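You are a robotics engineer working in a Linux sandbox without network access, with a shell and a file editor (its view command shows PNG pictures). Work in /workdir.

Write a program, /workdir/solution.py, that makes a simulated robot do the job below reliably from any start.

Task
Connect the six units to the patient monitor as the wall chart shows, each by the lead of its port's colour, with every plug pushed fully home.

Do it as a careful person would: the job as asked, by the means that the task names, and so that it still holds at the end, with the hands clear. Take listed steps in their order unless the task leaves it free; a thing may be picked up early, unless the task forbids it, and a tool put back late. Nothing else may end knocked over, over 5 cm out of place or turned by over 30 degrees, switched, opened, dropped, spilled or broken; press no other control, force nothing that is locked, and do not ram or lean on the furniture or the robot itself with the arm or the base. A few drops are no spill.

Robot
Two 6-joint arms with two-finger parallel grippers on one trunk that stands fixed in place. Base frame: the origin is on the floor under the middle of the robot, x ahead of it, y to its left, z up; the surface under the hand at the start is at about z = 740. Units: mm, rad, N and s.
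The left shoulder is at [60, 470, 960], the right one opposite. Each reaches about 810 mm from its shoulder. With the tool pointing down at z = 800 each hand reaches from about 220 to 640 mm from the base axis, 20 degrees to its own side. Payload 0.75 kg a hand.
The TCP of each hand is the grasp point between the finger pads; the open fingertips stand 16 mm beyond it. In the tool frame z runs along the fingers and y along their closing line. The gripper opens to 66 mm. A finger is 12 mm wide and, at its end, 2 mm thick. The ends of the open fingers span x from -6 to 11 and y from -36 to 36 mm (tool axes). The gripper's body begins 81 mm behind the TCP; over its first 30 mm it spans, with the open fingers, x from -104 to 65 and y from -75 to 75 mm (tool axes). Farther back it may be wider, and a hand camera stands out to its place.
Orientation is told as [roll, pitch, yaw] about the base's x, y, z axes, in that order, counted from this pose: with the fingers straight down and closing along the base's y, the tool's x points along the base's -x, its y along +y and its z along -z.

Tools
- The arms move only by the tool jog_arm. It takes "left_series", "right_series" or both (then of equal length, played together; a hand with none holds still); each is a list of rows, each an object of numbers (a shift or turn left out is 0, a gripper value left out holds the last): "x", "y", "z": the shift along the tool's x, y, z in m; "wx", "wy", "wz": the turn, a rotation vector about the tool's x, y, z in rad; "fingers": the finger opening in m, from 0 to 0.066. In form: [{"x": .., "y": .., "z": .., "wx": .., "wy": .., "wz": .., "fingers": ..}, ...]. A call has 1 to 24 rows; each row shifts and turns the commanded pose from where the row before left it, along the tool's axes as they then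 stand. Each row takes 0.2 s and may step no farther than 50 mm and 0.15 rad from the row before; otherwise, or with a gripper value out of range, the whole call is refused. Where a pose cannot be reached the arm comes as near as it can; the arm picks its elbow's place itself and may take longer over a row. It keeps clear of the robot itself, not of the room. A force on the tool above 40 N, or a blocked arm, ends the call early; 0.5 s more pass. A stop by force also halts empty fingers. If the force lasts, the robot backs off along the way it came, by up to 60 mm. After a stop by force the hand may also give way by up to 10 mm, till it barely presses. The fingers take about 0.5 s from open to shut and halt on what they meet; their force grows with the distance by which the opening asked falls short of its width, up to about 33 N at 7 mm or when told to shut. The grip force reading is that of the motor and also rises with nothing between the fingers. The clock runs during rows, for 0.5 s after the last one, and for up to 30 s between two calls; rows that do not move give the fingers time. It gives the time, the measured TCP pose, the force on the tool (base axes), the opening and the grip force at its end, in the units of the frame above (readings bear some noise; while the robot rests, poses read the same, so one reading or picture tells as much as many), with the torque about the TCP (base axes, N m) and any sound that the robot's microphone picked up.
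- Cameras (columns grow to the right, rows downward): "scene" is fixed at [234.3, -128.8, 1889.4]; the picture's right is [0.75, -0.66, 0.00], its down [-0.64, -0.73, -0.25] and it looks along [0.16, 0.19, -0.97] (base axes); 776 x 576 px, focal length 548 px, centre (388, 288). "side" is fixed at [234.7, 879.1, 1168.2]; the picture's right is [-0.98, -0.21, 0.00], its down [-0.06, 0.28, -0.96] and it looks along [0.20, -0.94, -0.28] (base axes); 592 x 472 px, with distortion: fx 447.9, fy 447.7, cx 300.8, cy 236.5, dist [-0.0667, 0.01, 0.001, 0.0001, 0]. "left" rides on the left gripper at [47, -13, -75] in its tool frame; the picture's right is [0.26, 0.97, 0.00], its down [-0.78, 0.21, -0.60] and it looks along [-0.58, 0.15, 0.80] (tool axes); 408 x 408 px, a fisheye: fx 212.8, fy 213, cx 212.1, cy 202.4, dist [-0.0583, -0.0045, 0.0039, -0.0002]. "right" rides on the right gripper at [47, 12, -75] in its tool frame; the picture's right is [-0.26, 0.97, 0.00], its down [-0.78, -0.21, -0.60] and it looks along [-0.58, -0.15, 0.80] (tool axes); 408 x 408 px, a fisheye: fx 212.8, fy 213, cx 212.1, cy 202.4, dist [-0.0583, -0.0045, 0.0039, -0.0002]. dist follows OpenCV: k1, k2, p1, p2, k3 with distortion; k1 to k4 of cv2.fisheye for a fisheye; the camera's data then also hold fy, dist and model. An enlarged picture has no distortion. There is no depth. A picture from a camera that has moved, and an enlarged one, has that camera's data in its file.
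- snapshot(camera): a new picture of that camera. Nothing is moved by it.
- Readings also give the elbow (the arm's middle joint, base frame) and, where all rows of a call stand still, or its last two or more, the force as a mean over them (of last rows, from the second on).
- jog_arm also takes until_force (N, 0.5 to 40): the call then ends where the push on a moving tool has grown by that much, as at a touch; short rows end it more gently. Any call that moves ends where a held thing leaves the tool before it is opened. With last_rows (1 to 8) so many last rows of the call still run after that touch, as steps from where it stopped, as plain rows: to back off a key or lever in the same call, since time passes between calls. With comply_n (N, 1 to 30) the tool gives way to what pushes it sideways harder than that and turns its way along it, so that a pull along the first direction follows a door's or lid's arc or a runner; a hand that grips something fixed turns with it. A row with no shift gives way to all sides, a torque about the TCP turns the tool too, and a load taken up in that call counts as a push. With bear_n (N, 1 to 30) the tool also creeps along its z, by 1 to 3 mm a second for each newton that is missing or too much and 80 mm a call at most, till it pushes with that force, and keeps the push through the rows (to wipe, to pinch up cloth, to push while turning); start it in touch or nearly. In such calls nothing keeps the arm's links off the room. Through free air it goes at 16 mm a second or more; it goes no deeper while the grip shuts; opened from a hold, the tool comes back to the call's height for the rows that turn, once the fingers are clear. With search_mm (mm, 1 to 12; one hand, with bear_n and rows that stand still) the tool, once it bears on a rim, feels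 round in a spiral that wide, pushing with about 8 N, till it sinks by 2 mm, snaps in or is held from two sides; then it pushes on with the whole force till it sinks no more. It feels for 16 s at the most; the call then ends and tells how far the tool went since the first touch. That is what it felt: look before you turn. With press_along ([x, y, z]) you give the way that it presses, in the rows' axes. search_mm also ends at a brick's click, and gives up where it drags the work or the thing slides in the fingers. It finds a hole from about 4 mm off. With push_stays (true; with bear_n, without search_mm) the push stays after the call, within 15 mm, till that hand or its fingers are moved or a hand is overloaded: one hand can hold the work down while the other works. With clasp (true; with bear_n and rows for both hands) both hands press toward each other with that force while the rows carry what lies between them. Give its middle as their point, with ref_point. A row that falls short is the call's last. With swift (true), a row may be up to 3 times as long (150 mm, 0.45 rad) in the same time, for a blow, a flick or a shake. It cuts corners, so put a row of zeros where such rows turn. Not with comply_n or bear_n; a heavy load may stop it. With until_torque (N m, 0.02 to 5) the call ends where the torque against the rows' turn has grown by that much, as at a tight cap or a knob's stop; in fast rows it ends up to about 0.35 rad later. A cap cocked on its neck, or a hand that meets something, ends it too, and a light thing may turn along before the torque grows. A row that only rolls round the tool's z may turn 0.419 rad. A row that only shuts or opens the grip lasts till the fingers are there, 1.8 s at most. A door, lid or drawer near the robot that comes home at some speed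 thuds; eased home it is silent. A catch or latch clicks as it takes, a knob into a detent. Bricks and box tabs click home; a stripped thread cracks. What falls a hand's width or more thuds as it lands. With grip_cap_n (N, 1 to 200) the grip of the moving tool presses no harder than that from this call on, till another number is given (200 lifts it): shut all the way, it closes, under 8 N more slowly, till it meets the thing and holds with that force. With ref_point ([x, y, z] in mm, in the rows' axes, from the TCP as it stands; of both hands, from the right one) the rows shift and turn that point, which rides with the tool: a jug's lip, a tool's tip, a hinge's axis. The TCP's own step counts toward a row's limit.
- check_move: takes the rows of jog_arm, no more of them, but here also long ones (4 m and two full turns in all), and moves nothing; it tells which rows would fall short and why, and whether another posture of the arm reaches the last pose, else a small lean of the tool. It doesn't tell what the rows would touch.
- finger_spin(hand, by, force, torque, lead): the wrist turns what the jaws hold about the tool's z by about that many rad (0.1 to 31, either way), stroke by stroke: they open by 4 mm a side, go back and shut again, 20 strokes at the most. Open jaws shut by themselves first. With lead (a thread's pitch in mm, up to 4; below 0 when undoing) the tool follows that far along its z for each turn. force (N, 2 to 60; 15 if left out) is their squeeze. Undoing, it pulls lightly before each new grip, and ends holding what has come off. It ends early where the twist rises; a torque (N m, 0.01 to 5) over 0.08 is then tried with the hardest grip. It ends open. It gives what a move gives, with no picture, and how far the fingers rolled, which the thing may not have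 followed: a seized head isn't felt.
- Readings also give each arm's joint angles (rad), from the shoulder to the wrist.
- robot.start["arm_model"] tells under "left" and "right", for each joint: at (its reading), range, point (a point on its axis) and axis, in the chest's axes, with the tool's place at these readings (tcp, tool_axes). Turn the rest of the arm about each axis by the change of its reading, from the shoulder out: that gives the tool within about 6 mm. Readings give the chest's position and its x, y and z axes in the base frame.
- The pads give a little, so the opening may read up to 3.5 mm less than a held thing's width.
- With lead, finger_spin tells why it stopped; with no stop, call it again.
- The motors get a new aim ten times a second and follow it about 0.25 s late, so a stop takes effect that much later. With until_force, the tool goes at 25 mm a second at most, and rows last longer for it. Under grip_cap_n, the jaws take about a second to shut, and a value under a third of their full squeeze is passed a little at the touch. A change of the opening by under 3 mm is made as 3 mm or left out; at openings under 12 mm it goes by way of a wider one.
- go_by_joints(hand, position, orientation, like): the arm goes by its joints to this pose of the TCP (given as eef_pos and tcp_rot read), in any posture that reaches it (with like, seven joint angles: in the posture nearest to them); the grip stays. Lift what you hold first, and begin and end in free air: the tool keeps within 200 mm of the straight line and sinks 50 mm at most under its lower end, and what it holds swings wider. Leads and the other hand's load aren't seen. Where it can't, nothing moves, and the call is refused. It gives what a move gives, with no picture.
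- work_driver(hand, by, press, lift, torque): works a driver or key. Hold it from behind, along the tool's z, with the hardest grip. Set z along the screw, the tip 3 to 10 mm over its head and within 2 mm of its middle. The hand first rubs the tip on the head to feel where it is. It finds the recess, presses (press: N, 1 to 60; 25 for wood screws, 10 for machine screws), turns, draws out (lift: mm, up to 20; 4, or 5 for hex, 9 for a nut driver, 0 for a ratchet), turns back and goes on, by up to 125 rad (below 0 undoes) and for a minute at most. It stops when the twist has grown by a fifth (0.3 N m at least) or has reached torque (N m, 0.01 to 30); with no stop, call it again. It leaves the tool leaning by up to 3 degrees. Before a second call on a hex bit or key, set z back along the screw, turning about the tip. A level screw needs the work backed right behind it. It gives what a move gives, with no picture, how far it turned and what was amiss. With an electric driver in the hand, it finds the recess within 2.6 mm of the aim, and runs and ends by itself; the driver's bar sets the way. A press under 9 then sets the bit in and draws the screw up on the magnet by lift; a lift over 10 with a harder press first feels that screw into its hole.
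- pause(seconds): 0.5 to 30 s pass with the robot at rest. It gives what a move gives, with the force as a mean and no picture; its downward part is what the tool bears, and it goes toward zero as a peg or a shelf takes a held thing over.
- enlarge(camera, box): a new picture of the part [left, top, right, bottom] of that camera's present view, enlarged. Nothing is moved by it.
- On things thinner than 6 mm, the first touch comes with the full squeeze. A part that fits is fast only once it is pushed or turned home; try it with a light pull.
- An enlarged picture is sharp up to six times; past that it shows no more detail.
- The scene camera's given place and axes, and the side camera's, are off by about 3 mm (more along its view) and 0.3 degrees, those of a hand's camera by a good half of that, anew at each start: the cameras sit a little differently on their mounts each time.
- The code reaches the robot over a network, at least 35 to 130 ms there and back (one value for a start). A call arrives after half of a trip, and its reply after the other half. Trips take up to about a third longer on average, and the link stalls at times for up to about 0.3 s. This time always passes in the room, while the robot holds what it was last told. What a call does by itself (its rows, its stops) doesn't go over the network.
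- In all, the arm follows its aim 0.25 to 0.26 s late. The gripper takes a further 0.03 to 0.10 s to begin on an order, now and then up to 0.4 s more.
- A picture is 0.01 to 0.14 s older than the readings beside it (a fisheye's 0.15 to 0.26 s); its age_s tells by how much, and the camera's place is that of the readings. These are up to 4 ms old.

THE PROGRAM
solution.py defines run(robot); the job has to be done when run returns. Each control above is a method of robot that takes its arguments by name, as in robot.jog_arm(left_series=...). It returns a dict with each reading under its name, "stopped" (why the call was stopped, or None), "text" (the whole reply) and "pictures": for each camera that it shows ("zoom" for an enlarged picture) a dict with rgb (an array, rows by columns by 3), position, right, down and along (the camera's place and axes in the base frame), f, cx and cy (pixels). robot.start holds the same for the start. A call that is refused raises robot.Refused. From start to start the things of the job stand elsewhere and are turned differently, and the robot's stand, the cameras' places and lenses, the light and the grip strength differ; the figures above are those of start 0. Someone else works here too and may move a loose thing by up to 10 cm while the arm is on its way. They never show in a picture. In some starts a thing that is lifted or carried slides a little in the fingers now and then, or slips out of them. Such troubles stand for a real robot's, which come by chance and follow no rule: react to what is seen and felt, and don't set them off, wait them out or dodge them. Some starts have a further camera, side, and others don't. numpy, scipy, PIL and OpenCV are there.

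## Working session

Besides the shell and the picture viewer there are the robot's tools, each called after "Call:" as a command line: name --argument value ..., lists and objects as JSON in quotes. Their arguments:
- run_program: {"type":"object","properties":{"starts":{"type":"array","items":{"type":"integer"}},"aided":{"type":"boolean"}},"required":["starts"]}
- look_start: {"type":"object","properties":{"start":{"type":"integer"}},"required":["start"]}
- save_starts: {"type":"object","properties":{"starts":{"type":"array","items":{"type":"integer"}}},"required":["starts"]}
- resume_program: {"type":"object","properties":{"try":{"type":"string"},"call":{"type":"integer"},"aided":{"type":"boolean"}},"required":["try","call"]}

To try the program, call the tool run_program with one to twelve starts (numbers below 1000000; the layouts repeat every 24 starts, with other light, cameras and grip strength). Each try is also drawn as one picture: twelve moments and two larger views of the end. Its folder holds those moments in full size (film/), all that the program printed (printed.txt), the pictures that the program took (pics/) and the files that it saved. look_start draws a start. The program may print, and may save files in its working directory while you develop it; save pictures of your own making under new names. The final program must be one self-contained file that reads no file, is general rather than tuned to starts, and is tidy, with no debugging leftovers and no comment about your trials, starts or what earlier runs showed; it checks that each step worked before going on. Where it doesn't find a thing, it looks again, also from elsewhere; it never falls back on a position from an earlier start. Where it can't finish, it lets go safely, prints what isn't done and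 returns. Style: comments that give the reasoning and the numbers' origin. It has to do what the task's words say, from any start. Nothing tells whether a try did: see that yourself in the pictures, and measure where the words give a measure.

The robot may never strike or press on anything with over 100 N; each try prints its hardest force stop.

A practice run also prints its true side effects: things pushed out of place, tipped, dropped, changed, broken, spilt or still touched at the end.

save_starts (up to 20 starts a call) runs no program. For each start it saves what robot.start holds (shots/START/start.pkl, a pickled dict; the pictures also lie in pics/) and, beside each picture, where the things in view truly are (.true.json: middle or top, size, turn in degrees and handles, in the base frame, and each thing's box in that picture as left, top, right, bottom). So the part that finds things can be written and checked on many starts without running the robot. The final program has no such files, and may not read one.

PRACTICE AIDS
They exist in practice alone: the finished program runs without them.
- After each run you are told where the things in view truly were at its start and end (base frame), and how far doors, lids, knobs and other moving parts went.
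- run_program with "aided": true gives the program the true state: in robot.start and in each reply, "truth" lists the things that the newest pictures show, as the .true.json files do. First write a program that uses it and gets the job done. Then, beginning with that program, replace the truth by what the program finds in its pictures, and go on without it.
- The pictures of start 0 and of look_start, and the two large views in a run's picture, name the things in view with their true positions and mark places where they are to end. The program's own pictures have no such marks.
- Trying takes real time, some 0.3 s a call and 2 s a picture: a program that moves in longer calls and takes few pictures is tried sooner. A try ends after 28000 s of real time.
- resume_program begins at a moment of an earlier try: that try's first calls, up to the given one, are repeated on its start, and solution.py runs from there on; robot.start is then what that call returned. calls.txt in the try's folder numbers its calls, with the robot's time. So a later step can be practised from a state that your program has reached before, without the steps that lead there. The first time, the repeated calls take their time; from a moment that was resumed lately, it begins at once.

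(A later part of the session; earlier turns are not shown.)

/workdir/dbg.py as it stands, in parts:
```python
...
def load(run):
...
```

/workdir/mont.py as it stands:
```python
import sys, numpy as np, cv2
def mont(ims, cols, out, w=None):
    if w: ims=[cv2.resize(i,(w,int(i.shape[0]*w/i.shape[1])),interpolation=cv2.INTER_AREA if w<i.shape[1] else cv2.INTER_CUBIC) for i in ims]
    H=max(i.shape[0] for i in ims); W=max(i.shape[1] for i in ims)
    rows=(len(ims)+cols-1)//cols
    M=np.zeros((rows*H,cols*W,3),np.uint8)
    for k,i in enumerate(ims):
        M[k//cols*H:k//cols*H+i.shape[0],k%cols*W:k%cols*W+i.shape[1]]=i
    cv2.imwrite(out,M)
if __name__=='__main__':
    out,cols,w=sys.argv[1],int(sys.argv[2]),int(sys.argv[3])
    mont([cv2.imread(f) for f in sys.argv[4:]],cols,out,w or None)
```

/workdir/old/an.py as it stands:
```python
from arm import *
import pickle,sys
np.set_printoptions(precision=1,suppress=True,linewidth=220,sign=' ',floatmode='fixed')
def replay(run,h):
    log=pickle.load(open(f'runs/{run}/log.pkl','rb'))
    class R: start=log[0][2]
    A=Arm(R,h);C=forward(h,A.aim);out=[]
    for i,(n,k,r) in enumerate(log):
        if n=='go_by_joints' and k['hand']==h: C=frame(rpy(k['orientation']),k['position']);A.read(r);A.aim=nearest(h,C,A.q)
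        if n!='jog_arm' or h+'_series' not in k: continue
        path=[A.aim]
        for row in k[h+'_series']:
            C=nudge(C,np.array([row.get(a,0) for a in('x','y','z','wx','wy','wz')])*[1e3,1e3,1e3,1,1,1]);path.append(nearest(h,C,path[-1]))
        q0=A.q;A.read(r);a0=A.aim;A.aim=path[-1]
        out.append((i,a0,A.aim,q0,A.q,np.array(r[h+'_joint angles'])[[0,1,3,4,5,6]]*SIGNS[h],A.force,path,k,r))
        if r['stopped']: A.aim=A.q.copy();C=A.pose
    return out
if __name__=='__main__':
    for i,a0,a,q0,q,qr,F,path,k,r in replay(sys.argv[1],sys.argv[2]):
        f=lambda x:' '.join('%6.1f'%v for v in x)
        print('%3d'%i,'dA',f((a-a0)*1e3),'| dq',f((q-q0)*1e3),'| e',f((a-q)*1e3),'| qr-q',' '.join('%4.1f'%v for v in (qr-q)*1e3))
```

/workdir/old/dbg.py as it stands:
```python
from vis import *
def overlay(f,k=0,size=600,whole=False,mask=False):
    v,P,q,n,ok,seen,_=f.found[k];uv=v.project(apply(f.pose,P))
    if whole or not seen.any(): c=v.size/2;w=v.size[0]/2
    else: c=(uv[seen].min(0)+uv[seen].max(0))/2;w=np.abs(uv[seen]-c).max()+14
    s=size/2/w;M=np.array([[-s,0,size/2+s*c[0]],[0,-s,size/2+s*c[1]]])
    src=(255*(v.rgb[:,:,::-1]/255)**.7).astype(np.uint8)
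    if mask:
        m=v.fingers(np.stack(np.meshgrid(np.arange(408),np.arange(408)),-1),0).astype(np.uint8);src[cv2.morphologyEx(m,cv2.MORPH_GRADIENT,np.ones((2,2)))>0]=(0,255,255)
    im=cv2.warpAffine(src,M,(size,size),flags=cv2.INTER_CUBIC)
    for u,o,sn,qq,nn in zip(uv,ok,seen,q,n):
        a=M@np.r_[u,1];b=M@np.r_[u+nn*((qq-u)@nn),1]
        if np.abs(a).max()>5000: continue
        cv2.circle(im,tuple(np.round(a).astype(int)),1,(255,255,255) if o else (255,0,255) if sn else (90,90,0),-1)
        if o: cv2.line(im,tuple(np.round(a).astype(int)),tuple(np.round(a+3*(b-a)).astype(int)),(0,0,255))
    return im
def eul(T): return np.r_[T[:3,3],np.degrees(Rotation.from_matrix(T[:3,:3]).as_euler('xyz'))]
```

```bash
cd /workdir && cat src/m3_arm.py src/m4_room.py
```

```text
from m2_vision import *

# ---------------------------------------------------------------- driving an arm
# The joints are springs with friction. Fitted to command minus reading over many postures: the sag for each
# N m of weight, and the play that friction adds either way (a fixed part, and one for each N m), all in rad.
SAG = np.array([0, 2.2, 2., 12, 5, 0]) / 1e3
PLAY = np.array([2., 3.5, 4.5, 3, 3.5, 3.7]) / 1e3
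PLAY_PER_TORQUE = np.array([0, 1.25, 1.2, 0, 0, 0]) / 1e3


class Trouble(Exception):
    """A step did not work; the job goes on by another way."""


class Arm:
    """One arm. q and pose are true values: the readings plus the joints' zero errors (offsets)."""

    def __init__(self, robot, hand):
        self.robot, self.hand, self.side = robot, hand, np.sign(SHOULDER[hand][1])
        self.offsets = np.zeros(6)
        self.read(robot.start)
        self.given_mount = self.mount = inv(self.pose) @ camera_pose(robot.start['pictures'][hand])
        self.lens = robot.start['pictures'][hand]
        self.aim = self.readings.copy()  # the command, as joint readings
        self.slack = np.zeros(6)         # where each joint stands within its play
        self.held = None                 # the pose of a held plug in the tool frame

    @property
    def q(self):
        return self.readings + self.offsets

    @property
    def pose(self):
        return forward(self.hand, self.q)

    def read(self, reply):
        """The pose reading is finer than the joint readings, which only settle the wrist's posture."""
        h = self.hand
        pose = frame(Rotation.from_euler('xyz', reply[h + '_tcp_rot']).as_matrix() @ DOWN, reply[h + '_eef_pos'])
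        q = np.array(reply[h + '_joint angles'])[[0, 1, 3, 4, 5, 6]] * SENSE[h]
        scale = np.array([1, 1, 1, 300, 300, 300])
        J = jacobian(h, q) * scale[:, None]
        self.readings = q + np.linalg.solve(J.T @ J + 900 * np.eye(6), J.T @ (scale * offset(forward(h, q), pose)))
        self.opening = reply[h + '_grip_width']
        self.force = np.array(reply.get(h + '_mean force', reply[h + '_ft_force']), float)
        self.reply = reply

    def give(self, q):
        torque = weight_torque(self.hand, q)
        return -SAG * torque, .9 * (PLAY + PLAY_PER_TORQUE * np.abs(torque))

    def send(self, aims, rest=1, fingers=None, **options):
        """Runs through joint commands as rows, then rests. A stop by force raises Trouble."""
        aims = list(aims) + [aims[-1] if len(aims) else self.aim] * rest
        while aims:
            # A call that ends with a straight wrist lets its two roll joints wander, so none is cut there.
            count = len(aims) if len(aims) <= 24 else max(range(16, 25), key=lambda n: min(abs(aims[n - 1][4]), .3))
            rows = []
            for aim in aims[:count]:
                step = offset(forward(self.hand, self.aim), forward(self.hand, aim)) / [1e3, 1e3, 1e3, 1, 1, 1]
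                rows.append(dict(zip(('x', 'y', 'z', 'wx', 'wy', 'wz'), step.round(7).tolist())))
                play = self.give(aim)[1]
                self.slack, self.aim = np.clip(self.slack + aim - self.aim, -play, play), aim
            if fingers is not None:
                rows[0]['fingers'] = fingers / 1e3
            self.read(self.robot.jog_arm(**{self.hand + '_series': rows}, **options))
            short = any('out of reach' in key for key in self.reply)
            if self.reply['stopped'] or short or np.abs(self.aim - self.readings).max() > .6:
                self.aim, self.slack = self.readings.copy(), np.zeros(6)
                raise Trouble(f'the {self.hand} arm was stopped: {self.reply["stopped"] or "out of reach"}')
            aims = aims[count:]

    def steps(self, aims, stride):
        """The joint path through aims, cut into rows of at most stride mm and 0.13 rad."""
        path = [self.aim]
        for aim in aims:
            start = path[-1]
            for n in itertools.count(int(np.abs(aim - start).max() / .2) + 1):
                qs = np.linspace(start, aim, n + 1)
                R, tcp = links(self.hand, qs)[2:]
                if norm(np.diff(tcp, axis=0)).max() < stride and norm(np.diff(R, axis=0)).max() < .1:
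                    break
            path += list(qs[1:])
        return path[1:]

    def swing(self, route, stride=44, **options):
        """Goes through free air by straight stretches in joint space."""
        aims, last = [], self.q
        for q in route:
            sag, play = self.give(q)
            aims.append(q - self.offsets + sag + play * np.clip((q - last) / .02, -1, 1))
            last = q
        self.send(self.steps(aims, stride), **options)

    def line(self, T):
        """Postures along the straight line from here to T."""
        d = offset(self.pose, T)
        n = int(max(norm(d[:3]) / 15, norm(d[3:]) / .08)) + 1
        path = [self.q]
        for i in range(n):
            path.append(nearest(self.hand, between(self.pose, T, (i + 1) / n), path[-1]))
            if path[-1] is None or not self.within(path[-1], .02):
                raise Trouble(f'the {self.hand} arm cannot follow a line')
        return path[1:]

    def glide(self, T, stride=16, **options):
        """Goes straight to T. The command keeps its present lead over the arm, and takes up the play of each
        joint that has to turn back, so that the tool does not drift sideways while that joint sticks."""
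        aims, last, slack = [], self.q, self.slack
        lead = self.aim - self.q - self.give(self.q)[0] - slack
        for q in self.line(T):
            sag, play = self.give(q)
            slack = slack + (play * np.sign(q - last) - slack) * ramp(np.abs(q - last), .0004, .0008)
            aims.append(q + lead + sag + slack)
            last = q
        self.send(self.steps(aims, stride), **options)

    def settle(self, T, within=.7, tries=3):
        for _ in range(tries):
            if norm(self.pose[:3, 3] - T[:3, 3]) < within and norm(offset(self.pose, T)[3:]) < .02:
                break
            self.glide(T)

    def grip(self, opening):
        self.send([], rest=4, fingers=opening)

    def jump(self, q):
        """Goes to a posture in free air by an absolute command, after which the command is known exactly."""
        aim = q - self.offsets
        T = forward(self.hand, aim)
        like = np.insert(aim * SENSE[self.hand], 2, 0)
        angles = Rotation.from_matrix(T[:3, :3] @ DOWN).as_euler('xyz')
        before = self.readings
        self.read(self.robot.go_by_joints(hand=self.hand, position=T[:3, 3].tolist(), orientation=angles.tolist(),
                                          like=like.tolist()))
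        self.aim, self.slack = aim, self.give(q)[1] * np.sign(aim - before)

    def within(self, q, margin=.1):
        readings = q - self.offsets
        return ((readings > LOW + margin) & (readings < HIGH - margin)).all(-1) & (np.abs(q[..., 4]) < 1.85)

    def postures(self, T):
        options = (wrap(q - self.offsets) + self.offsets for q in postures(self.hand, T))
        return [q for q in options if self.within(q)]

    def view(self, point=None, radius=40):
        """The whole fisheye picture, or an enlarged one of radius mm round a point."""
        if point is None:
            return View(self.robot.snapshot(camera=self.hand)['pictures'][self.hand], self)
        # The enlargement is a flat picture that takes in all of the box, so the box is found from its corners.
        lens = View(self.lens, self)
        middle = apply(inv(lens.pose), point)
        reach = radius * norm(middle) / middle[2]
        corners = middle + reach * np.array([[-1, -1, 0], [-1, 1, 0], [1, -1, 0], [1, 1, 0]])
        corners = lens.project(apply(lens.pose, corners))
        width = int(lens.size.min())
        half = int(np.clip(np.abs(corners - corners.mean(0)).mean(), width / 12, width / 4))
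        u, v = np.clip(corners.mean(0), half + width / 9, width * 8 / 9 - half).astype(int).tolist()
        reply = self.robot.enlarge(camera=self.hand, box=[u - half, v - half, u + half, v + half])
        return View(reply['pictures']['zoom'], self)
from m3_arm import *

# ---------------------------------------------------------------- keeping clear
def box(T, low, high, margin):
    """An obstacle: the box from low to high in the frame T, to be cleared by margin."""
    low, high = np.array(low, float), np.array(high, float)
    return inv(along(T, *(low + high) / 2)), (high - low) / 2, margin


def shell(low, high, spacing=24):
    """Points on the faces of a box."""
    grid = np.array(list(itertools.product(*(np.linspace(a, b, int((b - a) / spacing) + 2) for a, b in zip(low, high)))))
    return grid[(np.isclose(grid, low) | np.isclose(grid, high)).any(1)]


# The hand in the tool frame, from side views of it: sections through a finger (z, the two ends in x, thickness),
# and the finger rail, the motor, the camera, and the housing that stands out on the other side.
FINGER_SECTIONS = np.array([[16, 0, 10, 2], [0, -5, 13, 7], [-18, -11, 17, 13], [-37, -17, 23, 20], [-54, -25, 33, 35],
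                            [-80, -25, 27, 42]], float)
HAND_POINTS = np.vstack([shell([-25, -58, -100], [25, 58, -62]), shell([-32, -35, -150], [32, 35, -100]),
                         shell([44, -25, -90], [68, 25, -70]),
                         [[x, y, z] for y in (-22, 0, 22) for x, z in ((-102, -96), (-111, -117), (-75, -138), (-66, -112),
                                                                      (-84, -104), (-93, -128), (-48, -120))]])
ARM_RADIUS = 36.


def hand_points(opening):
    z = np.r_[16:-37:-9, -45, -54, -67, -80]
    near, far, thick = (np.interp(-z, -FINGER_SECTIONS[:, 0], column) for column in FINGER_SECTIONS[:, 1:].T)
    fingers = [np.c_[x, side * (opening / 2 + y), z] for x in (near, far) for y in (0 * thick, thick) for side in (-1, 1)]
    return np.vstack(fingers + [HAND_POINTS])


def clearance(arm, qs, boxes, opening, held=None):
    """For each posture, how many mm the arm (and a held plug's points) keeps beyond the margins of the boxes."""
    joints, _, R, tcp = links(arm.hand, np.atleast_2d(qs))
    local = hand_points(opening) if held is None else np.vstack([hand_points(opening), held])
    hand = local @ R.transpose(0, 2, 1) + tcp[:, None]
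    elbow, wrist = joints[:, 2:3], joints[:, 3:4]
    limbs = np.hstack([elbow + np.linspace(0, 1, 8)[:, None] * (wrist - elbow), wrist + 35 * R[:, None, :, 2]])
    points = np.hstack([hand, limbs])
    radii = np.r_[np.zeros(len(local)), np.full(limbs.shape[1], ARM_RADIUS)]
    # The hand must also stay off its own upper arm.
    upper = elbow - SHOULDER[arm.hand]
    lever = hand - SHOULDER[arm.hand]
    share = np.clip((lever * upper).sum(-1) / (UPPER @ UPPER), 0, 1)
    least = norm(lever - share[..., None] * upper).min(1) - 75
    middle = (points.min((0, 1)) + points.max((0, 1))) / 2
    extent = np.ptp(points, axis=(0, 1)) / 2 + ARM_RADIUS
    for into, half, margin in boxes:
        if (np.abs(apply(into, middle)) - np.abs(into[:3, :3]) @ extent - half).max() < margin + 30:
            beyond = np.abs(apply(into, points)) - half
            distance = norm(np.maximum(beyond, 0)) + np.minimum(beyond.max(-1), 0)
            least = np.minimum(least, (distance - radii).min(1) - margin)
    return np.minimum(least, 30)


def plan(start, goal, free, rng, tries=150):
    """A joint path from start to goal whose postures all pass free(); None if none is found.

    Two random trees grow towards each other (RRT-connect); the path is then straightened.
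    """
    def open_way(a, b):
        qs = np.linspace(a, b, int(norm((b - a) * [3, 3, 3, 1, 1.5, 1]) / .07) + 2)[1:]
        return free(qs[::-4]).all() and free(qs).all()

    if open_way(start, goal):
        return [goal]
    trees = [[start]], [[goal]]
    for i in range(tries):
        grown, other = trees[i % 2], trees[1 - i % 2]
        # Raising the arm is what mostly helps, so the samples lean that way.
        aim = start + rng.uniform(-.1, 1.1) * (goal - start) + rng.normal([0, -.3, -.05, 0, 0, 0], [.2, .25, .25, .4, .4, .4])
        branch = min(grown, key=lambda path: norm(path[-1] - aim))
        aim = branch[-1] + (aim - branch[-1]) * min(1, rng.uniform(.2, 1.5) / norm(aim - branch[-1]))
        if not open_way(branch[-1], aim):
            continue
        grown.append(branch + [aim])
        for rest in sorted(other, key=lambda path: norm(path[-1] - aim))[:2]:
            if open_way(aim, rest[-1]):
                path = (grown[-1] + rest[::-1])[::-1 if i % 2 else 1]
                route, at = [], 0
                while at < len(path) - 1:
                    at = next(k for k in range(len(path) - 1, at, -1) if k == at + 1 or open_way(path[at], path[k]))
                    route.append(path[at])
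                return route
    return None


# ---------------------------------------------------------------- calibration
class Calibration:
    """Finds the joints' zero errors, the cameras' mounts, the table's height and the devices' places together.

    The readings are degrees off, but by constant errors of the joints. Every sighting of an upright device
    whose port lies at a known height constrains these errors, and a least-squares fit over all sightings
    leaves about 0.5 mm.
    """
    # Doubt before any sighting: waist, shoulder, elbow and the three wrist joints, then the camera's mount.
    ARM_DOUBT = np.array([.03, .012, .012, .08, .05, .08, 2.5, 2.5, 2.5, .004, .004, .004])

    def __init__(self, arms):
        self.arms, self.sightings, self.devices, self.table = arms, [], {}, TABLE
        self.cov = spread(*np.tile(self.ARM_DOUBT, len(arms)), 2.)

    def slopes(self, name, arm, q):
        """How the device's pose as seen from posture q changes with each unknown."""
        T, tool = self.devices[name], forward(arm.hand, q)
        first = 12 * len(self.arms)
        a, d = 12 * self.arms.index(arm), first + 1 + 3 * list(self.devices).index(name)
        J = np.zeros((6, first + 1 + 3 * len(self.devices)))
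        J[:, a:a + 6] = -adjoint(inv(T) @ tool) @ jacobian(arm.hand, q)
        J[:, a + 6:a + 12] = -adjoint(inv(T) @ tool @ arm.mount)
        J[2, first] = J[0, d] = J[1, d + 1] = J[5, d + 2] = 1
        return J

    def doubt(self, name, arm, q):
        J = self.slopes(name, arm, q)
        return J @ self.cov @ J.T

    def add(self, name, fit):
        self.sightings.append((name, fit.view, inv(fit.view.pose) @ fit.pose, *fit.evidence()))
        self.devices.setdefault(name, fit.pose)
        first, count = 12 * len(self.arms), len(self.devices)
        prior = np.r_[np.tile(self.ARM_DOUBT, len(self.arms)), 2., np.tile([300, 300, 1], count)] ** -2.
        for _ in range(4):
            for key, T in self.devices.items():
                self.devices[key] = upright([*T[:2, 3], self.table + PORT_HEIGHT], yaw_of(T))
            known = np.concatenate([np.r_[arm.offsets, offset(arm.given_mount, arm.mount)] for arm in self.arms])
            H, g = np.diag(prior), -prior * np.r_[known, self.table - TABLE, np.zeros(3 * count)]
            for key, view, seen, info, pull in self.sightings:
                view.place()
                J = self.slopes(key, view.arm, view.readings + view.arm.offsets)
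                miss = offset(seen, inv(view.pose) @ self.devices[key])
                H, g = H + J.T @ info @ J, g + J.T @ (pull - info @ miss)
            step = np.linalg.solve(H, g)
            for arm, change in zip(self.arms, step[:first].reshape(-1, 12)):
                arm.offsets, arm.mount = arm.offsets + change[:6], nudge(arm.mount, change[6:])
            self.table += step[first]
            for key, (x, y, yaw) in zip(list(self.devices), step[first + 1:].reshape(-1, 3)):
                self.devices[key] = nudge(self.devices[key], np.array([x, y, step[first], 0, 0, yaw]))
        self.cov = np.linalg.inv(H)
```

```bash
cd /workdir && cat src/m5_scene.py src/m6_job.py exp/log.py exp/common.py exp/e5.py
```

```text
from m4_room import *

# ---------------------------------------------------------------- the bench
STAND = box(np.eye(4), [-400, -610, 0], [182, 610, 834], 8)  # the slab that carries the arms
PARK = np.array([0., -.45, 1.75, 0., 1.5, 0.])               # drawn back, clear of the bench and of the other arm


def sight_pose(arm, eye, target, towards, roll):
    """The tool pose that puts the camera at eye and the target in the direction towards (tool axes)."""
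    line = unit(target - eye)
    level = unit(np.cross([0, 0, 1], line))
    R = turn(roll * line) @ Rotation.align_vectors([line, level], [unit(towards), [0, 1, 0]], [1e4, 1])[0].as_matrix()
    return frame(R, eye - R @ arm.mount[:3, 3])


class Bench:
    """What is known of the monitor and the units, and moves that keep clear of them."""

    def __init__(self, robot):
        self.arms = [Arm(robot, hand) for hand in SHOULDER]
        self.calibration = Calibration(self.arms)
        self.devices = self.calibration.devices
        self.rng = np.random.default_rng(1)

    @property
    def table(self):
        return self.calibration.table

    def obstacles(self, arm, margin):
        boxes = [STAND, box(np.eye(4), [-100, -900, 0], [1200, 900, self.table], margin)]
        if 'monitor' not in self.devices:
            return boxes + [box(np.eye(4), [440, -900, 0], [1200, 900, 960], margin)]
        monitor = self.devices['monitor']
        boxes += [box(monitor, [0, -121, -40], [112, 121, 172], margin), box(monitor, [130, -900, -40], [400, 900, 900], 0)]
        if all(colour in self.devices for colour in COLOURS):
            return boxes + [box(self.devices[colour], [0, -35, -40], [112, 35, 112], margin) for colour in COLOURS]
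        return boxes + [box(monitor, [-50, -700, -40], [200, 700, 112], margin)]

    def hidden(self, view, P):
        """Whether a device stands between the camera and the points."""
        covered = np.zeros(P.shape[:-1], bool)
        for name, T in self.devices.items():
            centre, half = ([57, 0, 65], [55, 120, 105]) if name == 'monitor' else ([57, 0, 10], [55, 34, 50])
            covered |= crosses_box(apply(inv(T), view.eye), apply(inv(T), P), centre, half) < 1
        return covered

    def free(self, arm, margin):
        boxes = self.obstacles(arm, margin)
        return lambda qs: arm.within(qs, .05) & (clearance(arm, qs, boxes, arm.opening) > 0)

    def travel(self, arm, q, margin=25, opening=None):
        route = plan(arm.q, q, self.free(arm, margin), self.rng)
        if route is None:
            raise Trouble(f'no free way for the {arm.hand} arm')
        arm.swing(route, rest=3, fingers=opening)

    def park(self, arm):
        self.travel(arm, PARK)

    def viewpoints(self, arm, target, low, high, count, margin, roll=.3):
        """Postures from which the camera, somewhere in the box low to high, sees the target past the fingers."""
        options = []
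        for _ in range(count):
            towards = np.array([5, 0, 16]) - arm.mount[:3, 3] + self.rng.uniform([0, -12, 0], [18, 12, 0])
            T = sight_pose(arm, self.rng.uniform(low, high), target, towards, self.rng.uniform(-roll, roll))
            options += [q for q in arm.postures(T) if abs(q[4]) > .25]
        options = np.reshape(options, (-1, 6))
        return options[self.free(arm, margin)(options)] if len(options) else options

    def calibrate(self, arm, wanted=7):
        """Sights the monitor from the postures that tell most about the arm's errors."""
        count = 0
        for _ in range(2 * wanted):
            if count < 2:
                target = apply(self.devices['monitor'], [0, 0, 50]) if self.devices else np.array([520., 0, 820])
                options = self.viewpoints(arm, target, [170, -120, 960], [260, 120, 1060], 20, 70)
                q = min(options, key=lambda q: norm(q - arm.q) - 3 * np.sign(q[4]))
            else:
                monitor = self.devices['monitor']
                target = apply(monitor, [0, 0, 55])
                options = self.viewpoints(arm, target, target + [-330, -230, 30], target + [-170, 230, 220], 80, 50, 1.)
                precision = np.linalg.inv(spread(.7, .7, .7, .003, .003, .003))
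                q = max(options, key=lambda q: np.linalg.slogdet(
                    np.eye(6) + precision @ self.calibration.doubt('monitor', arm, q))[1] - .1 * norm(q - arm.q))
            self.travel(arm, q, 45)
            view = arm.view(target, 170 if count == 0 else 135)
            guess = find_row(view, self.table + PORT_HEIGHT)
            if guess is None:
                note('no row')  # DEV
                continue
            fit = Fit(view, guess, spread(8, 4, 4, .07, .07, .07), device_model('monitor'))
            note(arm.hand, q, fit.hits, '%.2f' % fit.share, eul(fit.pose))  # DEV
            if fit.share > .7 and fit.hits > 200:
                self.calibration.add('monitor', fit)
                note('     ', np.degrees(arm.offsets), eul(self.devices['monitor']), self.table)  # DEV
                count += 1
                if count == wanted:
                    return
        if count < 4:
            raise Trouble('the monitor was not found')

    def look(self, arm, target, low, high, radius, margin=25):
        """An enlarged view of a target from the nearest free posture with the camera in a box relative to it."""
        options = self.viewpoints(arm, target, target + low, target + high, 30, margin + 5)
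        if not len(options):
            raise Trouble(f'the {arm.hand} camera finds no place to look from')
        self.travel(arm, min(options, key=lambda q: norm(q - arm.q) - 3 * np.sign(q[4])), margin)
        return arm.view(target, radius)

    def find_units(self, arm):
        """Looks along the arm's side of the monitor, further views following only while a unit is missing."""
        monitor = self.devices['monitor']
        for y, x in ((240, -250), (370, -250), (170, -170), (300, -170), (450, -220), (540, -250), (280, -300)):
            if sum(T[1, 3] * arm.side > monitor[1, 3] * arm.side for T in self.devices.values()) == 3:
                return
            view = self.look(arm, apply(monitor, [-15, arm.side * y, 0]), [x - 30, -60, 150], [x + 30, 60, 200], 125)
            for colour in COLOURS:
                guess = None if colour in self.devices else find_plate(view, monitor, colour)
                if guess is not None:
                    fit = Fit(view, guess, spread(3, 3, 1, .004, .004, .2), device_model(colour))
                    note(colour, fit.hits, eul(inv(monitor) @ fit.pose))  # DEV
                    if fit.share > .7 and fit.hits > 55:
                        self.calibration.add(colour, fit)
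from m5_scene import *

# ---------------------------------------------------------------- handling plugs
PICK_OPENING = 36.  # 9 mm to spare on each side of a plug, and still clear of its twin 46 mm away


def grip_pose(tilt):
    """The tool in a plug's frame: leaning back by tilt, the lower corner of the fingertips (10, 15.5 in the tool's
    x and z) 1 mm above the plug's underside, and the pads on the middle of the body."""
    R = turn([0, -tilt, 0]) @ DOWN
    return frame(R, np.array([-1 + 2.5 * tilt, 0, 1 - BODY[2]]) - R @ [10, 0, 15.5])


def fuse(T, cov, fit):
    """The belief (T, cov) after a fit that started from it."""
    info, pull = fit.evidence()
    cov = np.linalg.inv(np.linalg.inv(cov) + info)
    return nudge(T, cov @ (pull + info @ offset(T, fit.pose))), cov


class Job(Bench):
    def plugs_in(self, view, colour):
        fits = [Fit(view, guess, spread(2.5, 2.5, 1.5, .03, .03, .1), plug_model(colour), self.hidden)
                for guess in find_plugs(view, colour, self.table + BODY[2], self.hidden)]
        return [fit for fit in fits if fit.share > .7 and fit.hits > 55]

    def pick(self, arm, colour, plug, tilt, near):
        grip = grip_pose(tilt)
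        self.travel(arm, nearest(arm.hand, shifted(plug @ grip, [0, 0, 55]), near), 10, PICK_OPENING)
        fits = self.plugs_in(arm.view(plug[:3, 3], 40), colour)
        fit = min(fits, key=lambda fit: norm(fit.pose[:3, 3] - plug[:3, 3]))
        note('standoff', fit.hits, fit.share, eul(inv(plug) @ fit.pose))  # DEV
        plug, cov = fuse(upright(fit.pose[:3, 3], yaw_of(fit.pose)), spread(3, 3, 1.5, .05, .05, .1), fit)
        arm.glide(shifted(plug @ grip, [0, 0, 8]))
        fit = Fit(arm.view(plug[:3, 3], 26), plug, cov + spread(.7, .7, .7, .01, .01, .01), plug_model(colour))
        note('near', fit.hits, fit.share, eul(inv(plug) @ fit.pose), eul(fit.pose))  # DEV
        plug = fit.pose
        arm.settle(plug @ grip)
        arm.held = inv(arm.pose) @ plug
        note('grip at', eul(grip @ arm.held))  # DEV
        arm.grip(0)
        note('shut', arm.opening, arm.reply[arm.hand + '_gripper_force'])  # DEV
        arm.glide(shifted(arm.pose, [0, 0, 35]))
        self.inspect(arm, colour, grip)

    def inspect(self, arm, colour, grip):
        # The pads centre the plug and square it up; only its pitch and its place between them are free.
        P = grip @ arm.held
        pitch = np.arctan2(-P[2, 0], P[0, 0])
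        guess = inv(grip) @ frame(turn([0, pitch, 0]), P[:3, 3] * [1, 0, 1])
        view = arm.view(apply(arm.pose, guess[:3, 3]), 26)
        fit = Fit(view, view.tool @ guess, spread(1.5, .6, 1.5, .015, .05, .01), plug_model(colour))
        arm.held = inv(view.tool) @ fit.pose
        note('in hand', fit.hits, fit.share, eul(grip @ arm.held))  # DEV
import pickle,time,traceback,os,io
np.set_printoptions(precision=2,suppress=True,linewidth=200)
class Log:
    def __init__(s,robot): s.robot=robot;s.log=[('start',{},robot.start)];s.start=robot.start;s.Refused=robot.Refused;s.t=0
    def __getattr__(s,n):
        if n.startswith('__'): raise AttributeError(n)
        def f(**k):
            t=time.time();r=getattr(s.robot,n)(**k);s.t+=time.time()-t;s.log.append((n,k,r));return r
        return f
    def save(s): pickle.dump(s.log,open('log.pkl','wb'))
ROBOT=None
def run(robot):
    global ROBOT
    ROBOT=robot=Log(robot);t=time.time()
    try: main(robot)
    finally:
        robot.save();print('calls',len(robot.log)-1,'real %.0f s, in calls %.0f s'%(time.time()-t,robot.t))
def eul(T): return np.r_[T[:3,3],np.degrees(Rotation.from_matrix(T[:3,:3]).as_euler('xyz'))]
def fromeul(e): return frame(Rotation.from_euler('xyz',np.radians(e[3:])).as_matrix(),e[:3])
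BASE=0
def N(): return len(ROBOT.log)-1+BASE
def note(*a):
    print(N(),*a)

def save(B):
    for a in B.arms: a.robot=None
    class P(pickle.Pickler):
        def persistent_id(s,o): return o.__name__ if isinstance(o,type) and globals().get(o.__name__) is o and o.__module__==Arm.__module__ else None
    P(open('state_%d.pkl'%N(),'wb')).dump(B);note('saved')
    for a in B.arms: a.robot=ROBOT
def restore(run,n):
    global BASE
    class U(pickle.Unpickler):
        def persistent_load(s,p): return globals()[p]
    B=U(open('/workdir/runs/%s/state_%d.pkl'%(run,n),'rb')).load();BASE=n
    for a in B.arms: a.robot=ROBOT
    return B
def extra(r): return [l for l in r['text'].split('\n') if l and not l.startswith(('left_','right_','time','chest','left joints allow','right joints allow','stops so far'))]
def prepare(robot):
    B=Job(robot)
    for a in B.arms: a.jump(PARK)
    for a in B.arms:
        B.calibrate(a);B.park(a)
    for a in B.arms:
        B.find_units(a);B.park(a)
    save(B);return B
def port_of(B,dev,col): return along(B.devices[dev],0,ROW[col] if dev=='monitor' else 0)
def say(A,P,col,tag):
    note(tag,eul(inv(P)@along(A.pose@A.held,14+TIP[col])),'F',P[:3,:3].T@A.force,A.opening,extra(A.reply))
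def held_hides(A):
    def h(view,P):
        T=inv(view.tool@A.held);e=apply(T,view.eye);P=apply(T,P)
        return (crosses_box(e,P,[0,0,0],BODY+1)<1)|(crosses_box(e,P,[0,0,0],[50,5,5])<1)
    return h
def approach(B,A,dev,col,gaps=(30,12)):
    at=lambda gap:along(port_of(B,dev,col),-14-TIP[col]-gap)@inv(A.held)
    q=nearest(A.hand,at(gaps[0]+15),A.q);route=plan(A.q,q,B.free(A,6),B.rng);A.swing(route,stride=25)
    for gap in gaps:
        A.glide(at(gap),rest=2);P=port_of(B,dev,col);say(A,P,col,'at')
        v=A.view(P[:3,3]+[0,0,5],60 if dev=='monitor' else 35)
        f=Fit(v,B.devices[dev],spread(1,1,1,.003,.003,.004 if dev=='monitor' else .02),device_model(dev),held_hides(A))
        note('dev',f.hits,'%.2f'%f.share,eul(inv(B.devices[dev])@f.pose))
        if f.hits>25: B.devices[dev]=f.pose
    A.glide(at(3),rest=2);say(A,port_of(B,dev,col),col,'at')
def raw(A,rows,**k):
    A.read(ROBOT.jog_arm(**{A.hand+'_series':rows},**k));A.aim=A.readings.copy()
def main(robot):
    B=prepare(robot);A=B.arms[0];col='blue'
    v=B.look(A,np.array([460,330,747.]),[-130,-30,200],[-70,30,260],110)
    fs=B.plugs_in(v,col);print([eul(f.pose) for f in fs])
    T=min((f.pose for f in fs),key=lambda T:T[0,3])
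    G=T@grip_pose(np.pi/4);print(A.postures(G))
    B.pick(A,col,T,np.pi/4,A.postures(G)[0]);save(B)
    approach(B,A,'monitor',col);save(B)
```

View /workdir/start0/pics/000_scene.png

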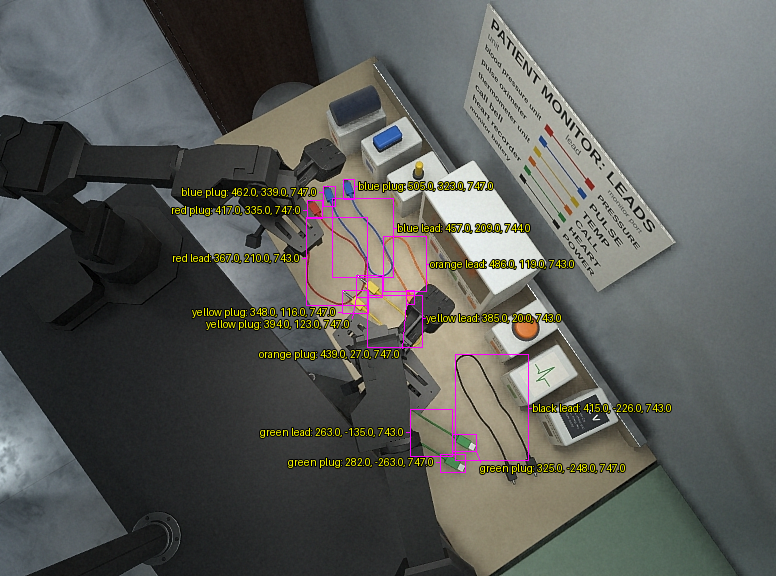

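```bash
cd /workdir && ls; ls runs; ls shots | head -40; cat dbg.py show.py t3.py t4.py; ls v | head -80
```

```text
an.py
arm.py
ba.py
base.py
build.py
dbg.py
exp
expbase.py
mont.py
old
pics
plot.py
runs
shots
show.py
solution.py
src
start0
t1.py
t2.py
t3.py
t4.py
t5.py
t6.py
t7.py
v
vis.py
002_start1
004_start0
005_start0
006_start0
006_start17
007_start0
008_start0
009_start0
010_start0
010_start5
011_start0
011_start3
011_start8
012_start0
013_start0
013_start8
014_start0
015_start0
016_start0
017_start0
018_start0
0
1
10
11
12
13
14
15
16
17
18
19
2
20
21
22
23
3
4
5
6
7
8
9
import os;os.environ['OMP_NUM_THREADS']='1'
import sys,pickle;sys.path.insert(0,'/workdir/src')
from m4_room import *
from mont import mont
np.set_printoptions(precision=2,suppress=True,linewidth=220)
def overlay(f,size=600,whole=False,mask=False):
    v=f.view
    if not hasattr(f,'debug'): return cv2.resize(v.rgb[::-1,::-1,::-1].astype(np.uint8),(size,size))
    P,q,n,ok,seen=f.debug;uv=v.project(apply(f.pose,P))
    if whole or not seen.any(): c=v.size/2;w=v.size[0]/2
    else: c=(uv[seen].min(0)+uv[seen].max(0))/2;w=np.abs(uv[seen]-c).max()+14
    s=size/2/w;M=np.array([[-s,0,size/2+s*c[0]],[0,-s,size/2+s*c[1]]])
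    src=(255*(v.rgb[:,:,::-1]/255)**.7).astype(np.uint8)
    if mask:
        m=v.behind_fingers(np.stack(np.meshgrid(np.arange(408),np.arange(408)),-1),0).astype(np.uint8);src[cv2.morphologyEx(m,cv2.MORPH_GRADIENT,np.ones((2,2)))>0]=(0,255,255)
    im=cv2.warpAffine(src,M,(size,size),flags=cv2.INTER_CUBIC)
    for u,o,sn,qq,nn in zip(uv,ok,seen,q,n):
        a=M@np.r_[u,1];b=M@np.r_[u+nn*((qq-u)@nn),1]
        if np.abs(a).max()>5000: continue
        cv2.circle(im,tuple(np.round(a).astype(int)),1,(255,255,255) if o else (255,0,255) if sn else (90,90,0),-1)
        if o: cv2.line(im,tuple(np.round(a).astype(int)),tuple(np.round(a+3*(b-a)).astype(int)),(0,0,255))
    return im
def eul(T): return np.r_[T[:3,3],np.degrees(Rotation.from_matrix(T[:3,:3]).as_euler('xyz'))]
def fromeul(e): return frame(Rotation.from_euler('xyz',np.radians(e[3:])).as_matrix(),e[:3])
def load(run):
    log=pickle.load(open(f'/workdir/runs/{run}/log.pkl','rb'))
    class R: start=log[0][2]
    A={h:Arm(R,h) for h in('left','right')};V={}
    for i,(n,k,r) in enumerate(log):
        if not isinstance(r,dict): continue
        for h in A:
            if h+'_series' in k or k.get('hand')==h: A[h].read(r)
        if n in('snapshot','enlarge') and k['camera'] in A: V[i]=View(list(r['pictures'].values())[0],A[k['camera']])
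    return log,A,V
def bench(run):
    """Bench with the run's calibration, its log and views."""
    from m5_scene import Bench
    log,A,V=load(run)
    class R: start=log[0][2]
    B=Bench(R);B.arms[:]=A.values();cal,t,dev=pickle.load(open(f'/workdir/runs/{run}/cal.pkl','rb'))
    for a,(o,m) in zip(B.arms,cal): a.offsets,a.mount=o,m
    B.calibration.table=t;B.devices.update(dev)
    for v in V.values(): v.place()
    return B,log,V
def state(run,n):
    import m6_job
    class U(pickle.Unpickler):
        def persistent_load(s,p): return getattr(m6_job,p)
    return U(open(f'/workdir/runs/{run}/state_{n}.pkl','rb')).load()
def views(B,run):
    log=pickle.load(open(f'/workdir/runs/{run}/log.pkl','rb'));A={a.hand:a for a in B.arms};V={}
    for i,(n,k,r) in enumerate(log):
        for h in A:
            if h+'_series' in k or k.get('hand')==h: A[h].read(r)
        if n in('snapshot','enlarge') and k['camera'] in A: V[i]=View(list(r['pictures'].values())[0],A[k['camera']])
    return log,V
import sys,pickle,cv2,numpy as np
from mont import mont
def show(run,idx=None,cols=4,w=408,out='v/a.png',kind=None):
    log=pickle.load(open(f'runs/{run}/log.pkl','rb'));ims=[]
    for i,(n,k,r) in enumerate(log):
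        if i==0 or not isinstance(r,dict) or (idx is not None and i not in idx): continue
        for name,c in r.get('pictures',{}).items():
            if kind and name!=kind: continue
            im=c['rgb'][:,:,::-1]
            if k.get('camera') in('left','right'): im=im[::-1,::-1]
            im=cv2.resize(im,(w,w*im.shape[0]//im.shape[1]),interpolation=cv2.INTER_CUBIC);cv2.putText(im,str(i),(5,20),0,.7,(0,255,255),2);ims.append(im)
    mont(ims,cols,out)
if __name__=='__main__':
    show(sys.argv[1],eval(sys.argv[2]),int(sys.argv[3]),int(sys.argv[4]),kind=sys.argv[5] if len(sys.argv)>5 else None)
from dbg import *
import time
ims=[]
for run in sys.argv[1:]:
    B,log,V=bench(run);M=B.devices['monitor'];idx=[i for i in V if log[i][0]=='enlarge'];idx=idx[7:11]+idx[-4:]
    for i in idx[:2]+idx[4:6]:
        v=V[i]
        for c in COLOURS:
            t=time.time();T=find_plate(v,M,c)
            if T is None: continue
            f=Fit(v,T,spread(3,3,1,.004,.004,.15),device_model(c))
            if f.share>.7 and f.hits>60: B.devices[c]=f.pose
    print({c:eul(inv(M)@T)[[0,1,5]].round().tolist() for c,T in B.devices.items()})
    for i in [i for i in idx if i>idx[1] and i<=idx[3]+1 or i>idx[5]]:
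        v=V[i];o=[]
        for c in COLOURS:
            for T in find_plugs(v,c,B.table+7,B.hidden):
                f=Fit(v,T,spread(3,3,1,.03,.03,.12),plug_model(c),B.hidden);o.append('%s %d %.2f'%(c,f.hits,f.share));ims.append(overlay(f,200))
        print(i,', '.join(o))
mont(ims[:63],9,'v/a.png')
import pickle,cv2,numpy as np,sys
from mont import mont
# rectify the scene picture to the units' top level
ims=[]
for s in map(int,sys.argv[2:]):
    c=pickle.load(open(f'shots/{s}/start.pkl','rb'))['pictures']['scene']
    X,Y=np.meshgrid(np.arange(820,400,-.8),np.arange(650,-650,-.8),indexing='ij');P=np.stack([X,Y,0*X+float(sys.argv[1])],-1)-np.array(c['position'])
    z=P@np.array(c['along']);u=P@np.array(c['right'])/z*c['f']+c['cx'];v=P@np.array(c['down'])/z*c['f']+c['cy']
    im=cv2.remap(c['rgb'][:,:,::-1],u.astype('f'),v.astype('f'),cv2.INTER_CUBIC);cv2.putText(im,str(s),(5,30),0,1,(0,255,255),2);ims.append(im)
mont(ims,1,'v/a.png')
D.npy
a.png
b.png
ba_011_start0.pkl
ba_011_start3.pkl
ba_011_start8.pkl
fcams.pkl
```

```bash
cd /workdir && cat exp/e4.py exp/e6.py; python3 - <<'E'
import json
d=json.load(open('shots/3/'+[f for f in __import__('os').listdir('shots/3') if 'scene' in f and 'true' in f][0])) if any('true' in f for f in __import__('os').listdir('shots/3')) else None
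print(__import__('os').listdir('shots/3'))
print(json.dumps(d)[:1200])
E
python3 show.py 007_start0 None 5 300
```

```text
def main(robot):
    B=Bench(robot)
    for a in B.arms:
        a.jump(PARK);note(a.hand,a.readings-a.aim)
    for a in B.arms:
        B.calibrate(a)
        M=B.devices['monitor']
        for y in (260,400):
            tg=apply(M,[0,a.side*y,0])
            o=B.viewpoints(a,tg,tg+[-280,-30,150],tg+[-220,30,200],20,30,.1);B.travel(a,min(o,key=lambda q:norm(q-a.q)-3*np.sign(q[4])));a.view(tg,130)
        for y in (450,150):
            tg=np.array([390,a.side*y,740.])
            o=B.viewpoints(a,tg,tg+[-110,-20,310],tg+[-70,20,350],20,30,.1);B.travel(a,min(o,key=lambda q:norm(q-a.q)-3*np.sign(q[4])));a.view(tg,190);a.view()
        B.park(a)
    C=B.calibration
    for k,v,seen,info,pull in C.sightings:
        v.place();d=offset(seen,inv(v.pose)@C.devices[k]);print('   ',d*[1,1,1,57,57,57],'%.1f'%(d@info@d))
    print(np.sqrt(np.diag(C.cov))[:24].reshape(2,12)*np.r_[[57]*6,1,1,1,57,57,57])
    pickle.dump(([(a.offsets,a.mount) for a in B.arms],C.table,C.devices),open('cal.pkl','wb'))
    try: print(os.getcwd(),os.path.exists('/workdir/NOTES.md'))
    except Exception as e: print(e)
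def main(robot):
    B=restore('016_start0',88);A=B.arms[0];col='blue';P=port_of(B,'monitor',col);out=[]
    def rep(tag):
        r=A.reply;out.append('%s %s %s F %s M %s'%(tag,forward('left',A.aim)[:3,3],r['left_eef_pos'],A.force,r['left_ft_torque']))
    def step(d,rest=3):
        T=shifted(forward(A.hand,A.aim),np.array(d));A.send([nearest(A.hand,T,A.aim)],rest=rest);rep('')
    step([-4,0,0])
    for i in range(22): step([-.3,0,0])
    out.append('z')
    for i in range(14): step([0,0,-.3])
    open('out.txt','w').write('\n'.join(out))
['start.pkl', 'pics']
null
```

View /workdir/v/a.png

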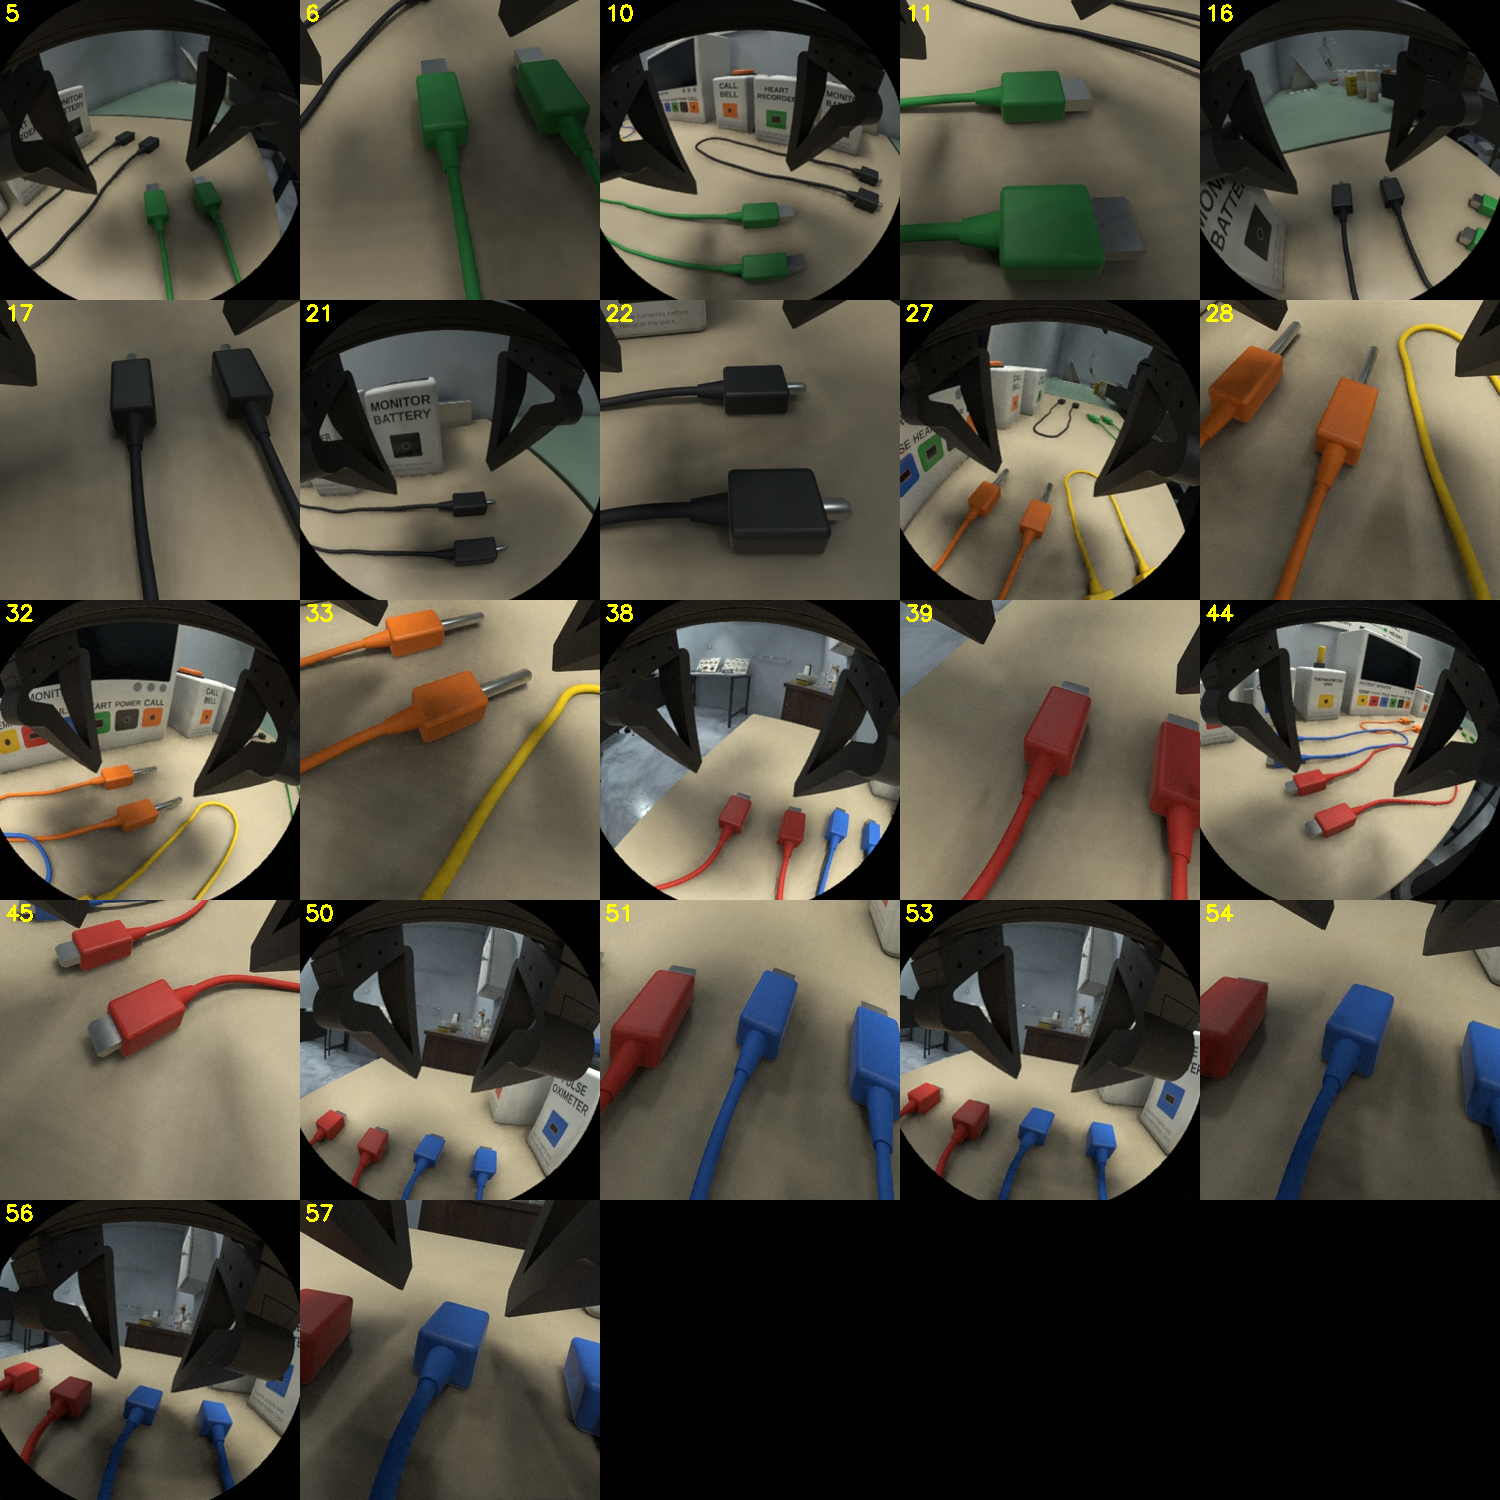

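```bash
cd /workdir && ls shots/3/pics && python3 - <<'E'
import json,glob
f=glob.glob('shots/3/pics/*scene*true*')[0]
d=json.load(open(f));print(json.dumps(d)[:700])
E
sed -n 1,200p an.py | head -30
```

```text
000_left.json
000_left.png
000_left.true.json
000_right.json
000_right.png
000_right.true.json
000_scene.json
000_scene.png
000_scene.true.json
000_side.json
000_side.png
000_side.true.json
{"time_s": 0.0, "things": [{"name": "red lead", "centre": [441.0, 317.0, 743.0], "corners": [[396.0, 429.0, 747.0], [442.0, 215.0, 742.0], [478.0, 220.0, 742.0], [441.0, 438.0, 747.0]], "top_z": 747.0, "box": [257, 285, 357, 326]}, {"name": "red plug", "centre": [392.0, 451.0, 747.0], "size": [18.0, 14.0, 49.0], "yaw": 11.0, "tilt": 90, "foot_top_z": [740.0, 754.0], "box": [237, 287, 257, 299]}, {"name": "red plug", "centre": [437.0, 460.0, 747.0], "size": [18.0, 14.0, 49.0], "yaw": 11.0, "tilt": 90, "foot_top_z": [740.0, 754.0], "box": [250, 277, 270, 288]}, {"name": "blue lead", "centre": [474.0, 179.0, 751.0], "corners": [[418.0, 245.0, 747.0], [425.0, 122.0, 745.0], [522.0, 140.0, 769.0]
from dbg import *
def replay(runs,h):
    log=[]
    for run in runs.split('+'):
        run,_,n=run.partition(':');l=pickle.load(open(f'runs/{run}/log.pkl','rb'));log+=l[1 if log else 0:]
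        if n: log=log[:int(n)+1]
    class R: start=log[0][2]
    A=Arm(R,h);C=forward(h,A.aim);out=[]
    for i,(n,k,r) in enumerate(log):
        if n=='go_by_joints' and k['hand']==h: C=frame(Rotation.from_euler('xyz',k['orientation']).as_matrix()@DOWN,k['position']);A.read(r);A.aim=nearest(h,C,A.readings)
        if n!='jog_arm' or h+'_series' not in k: continue
        path=[A.aim]
        for row in k[h+'_series']:
            C=nudge(C,np.array([row.get(a,0) for a in('x','y','z','wx','wy','wz')])*[1e3,1e3,1e3,1,1,1]);path.append(nearest(h,C,path[-1]))
        q0=A.readings;A.read(r);a0=A.aim;A.aim=path[-1]
        out.append((i,a0,A.aim,q0,A.readings,np.array(r[h+'_joint angles'])[[0,1,3,4,5,6]]*SENSE[h],A.force,path,k,r,A.give(A.q)))
        if r['stopped']: A.aim=A.readings.copy();C=A.pose
    return out
if __name__=='__main__':
    for i,a0,a,q0,q,qr,F,path,k,r,(sag,play) in replay(sys.argv[1],sys.argv[2]):
        if i<int(sys.argv[3]): continue
        f=lambda x:' '.join('%6.1f'%v for v in np.clip(x,-999,999))
        print('%3d'%i,'dA',f((a-a0)*1e3),'| dq',f((q-q0)*1e3),'| e-sag',f((a-q-sag)*1e3),'| play',' '.join('%4.1f'%v for v in play*1e3))
```

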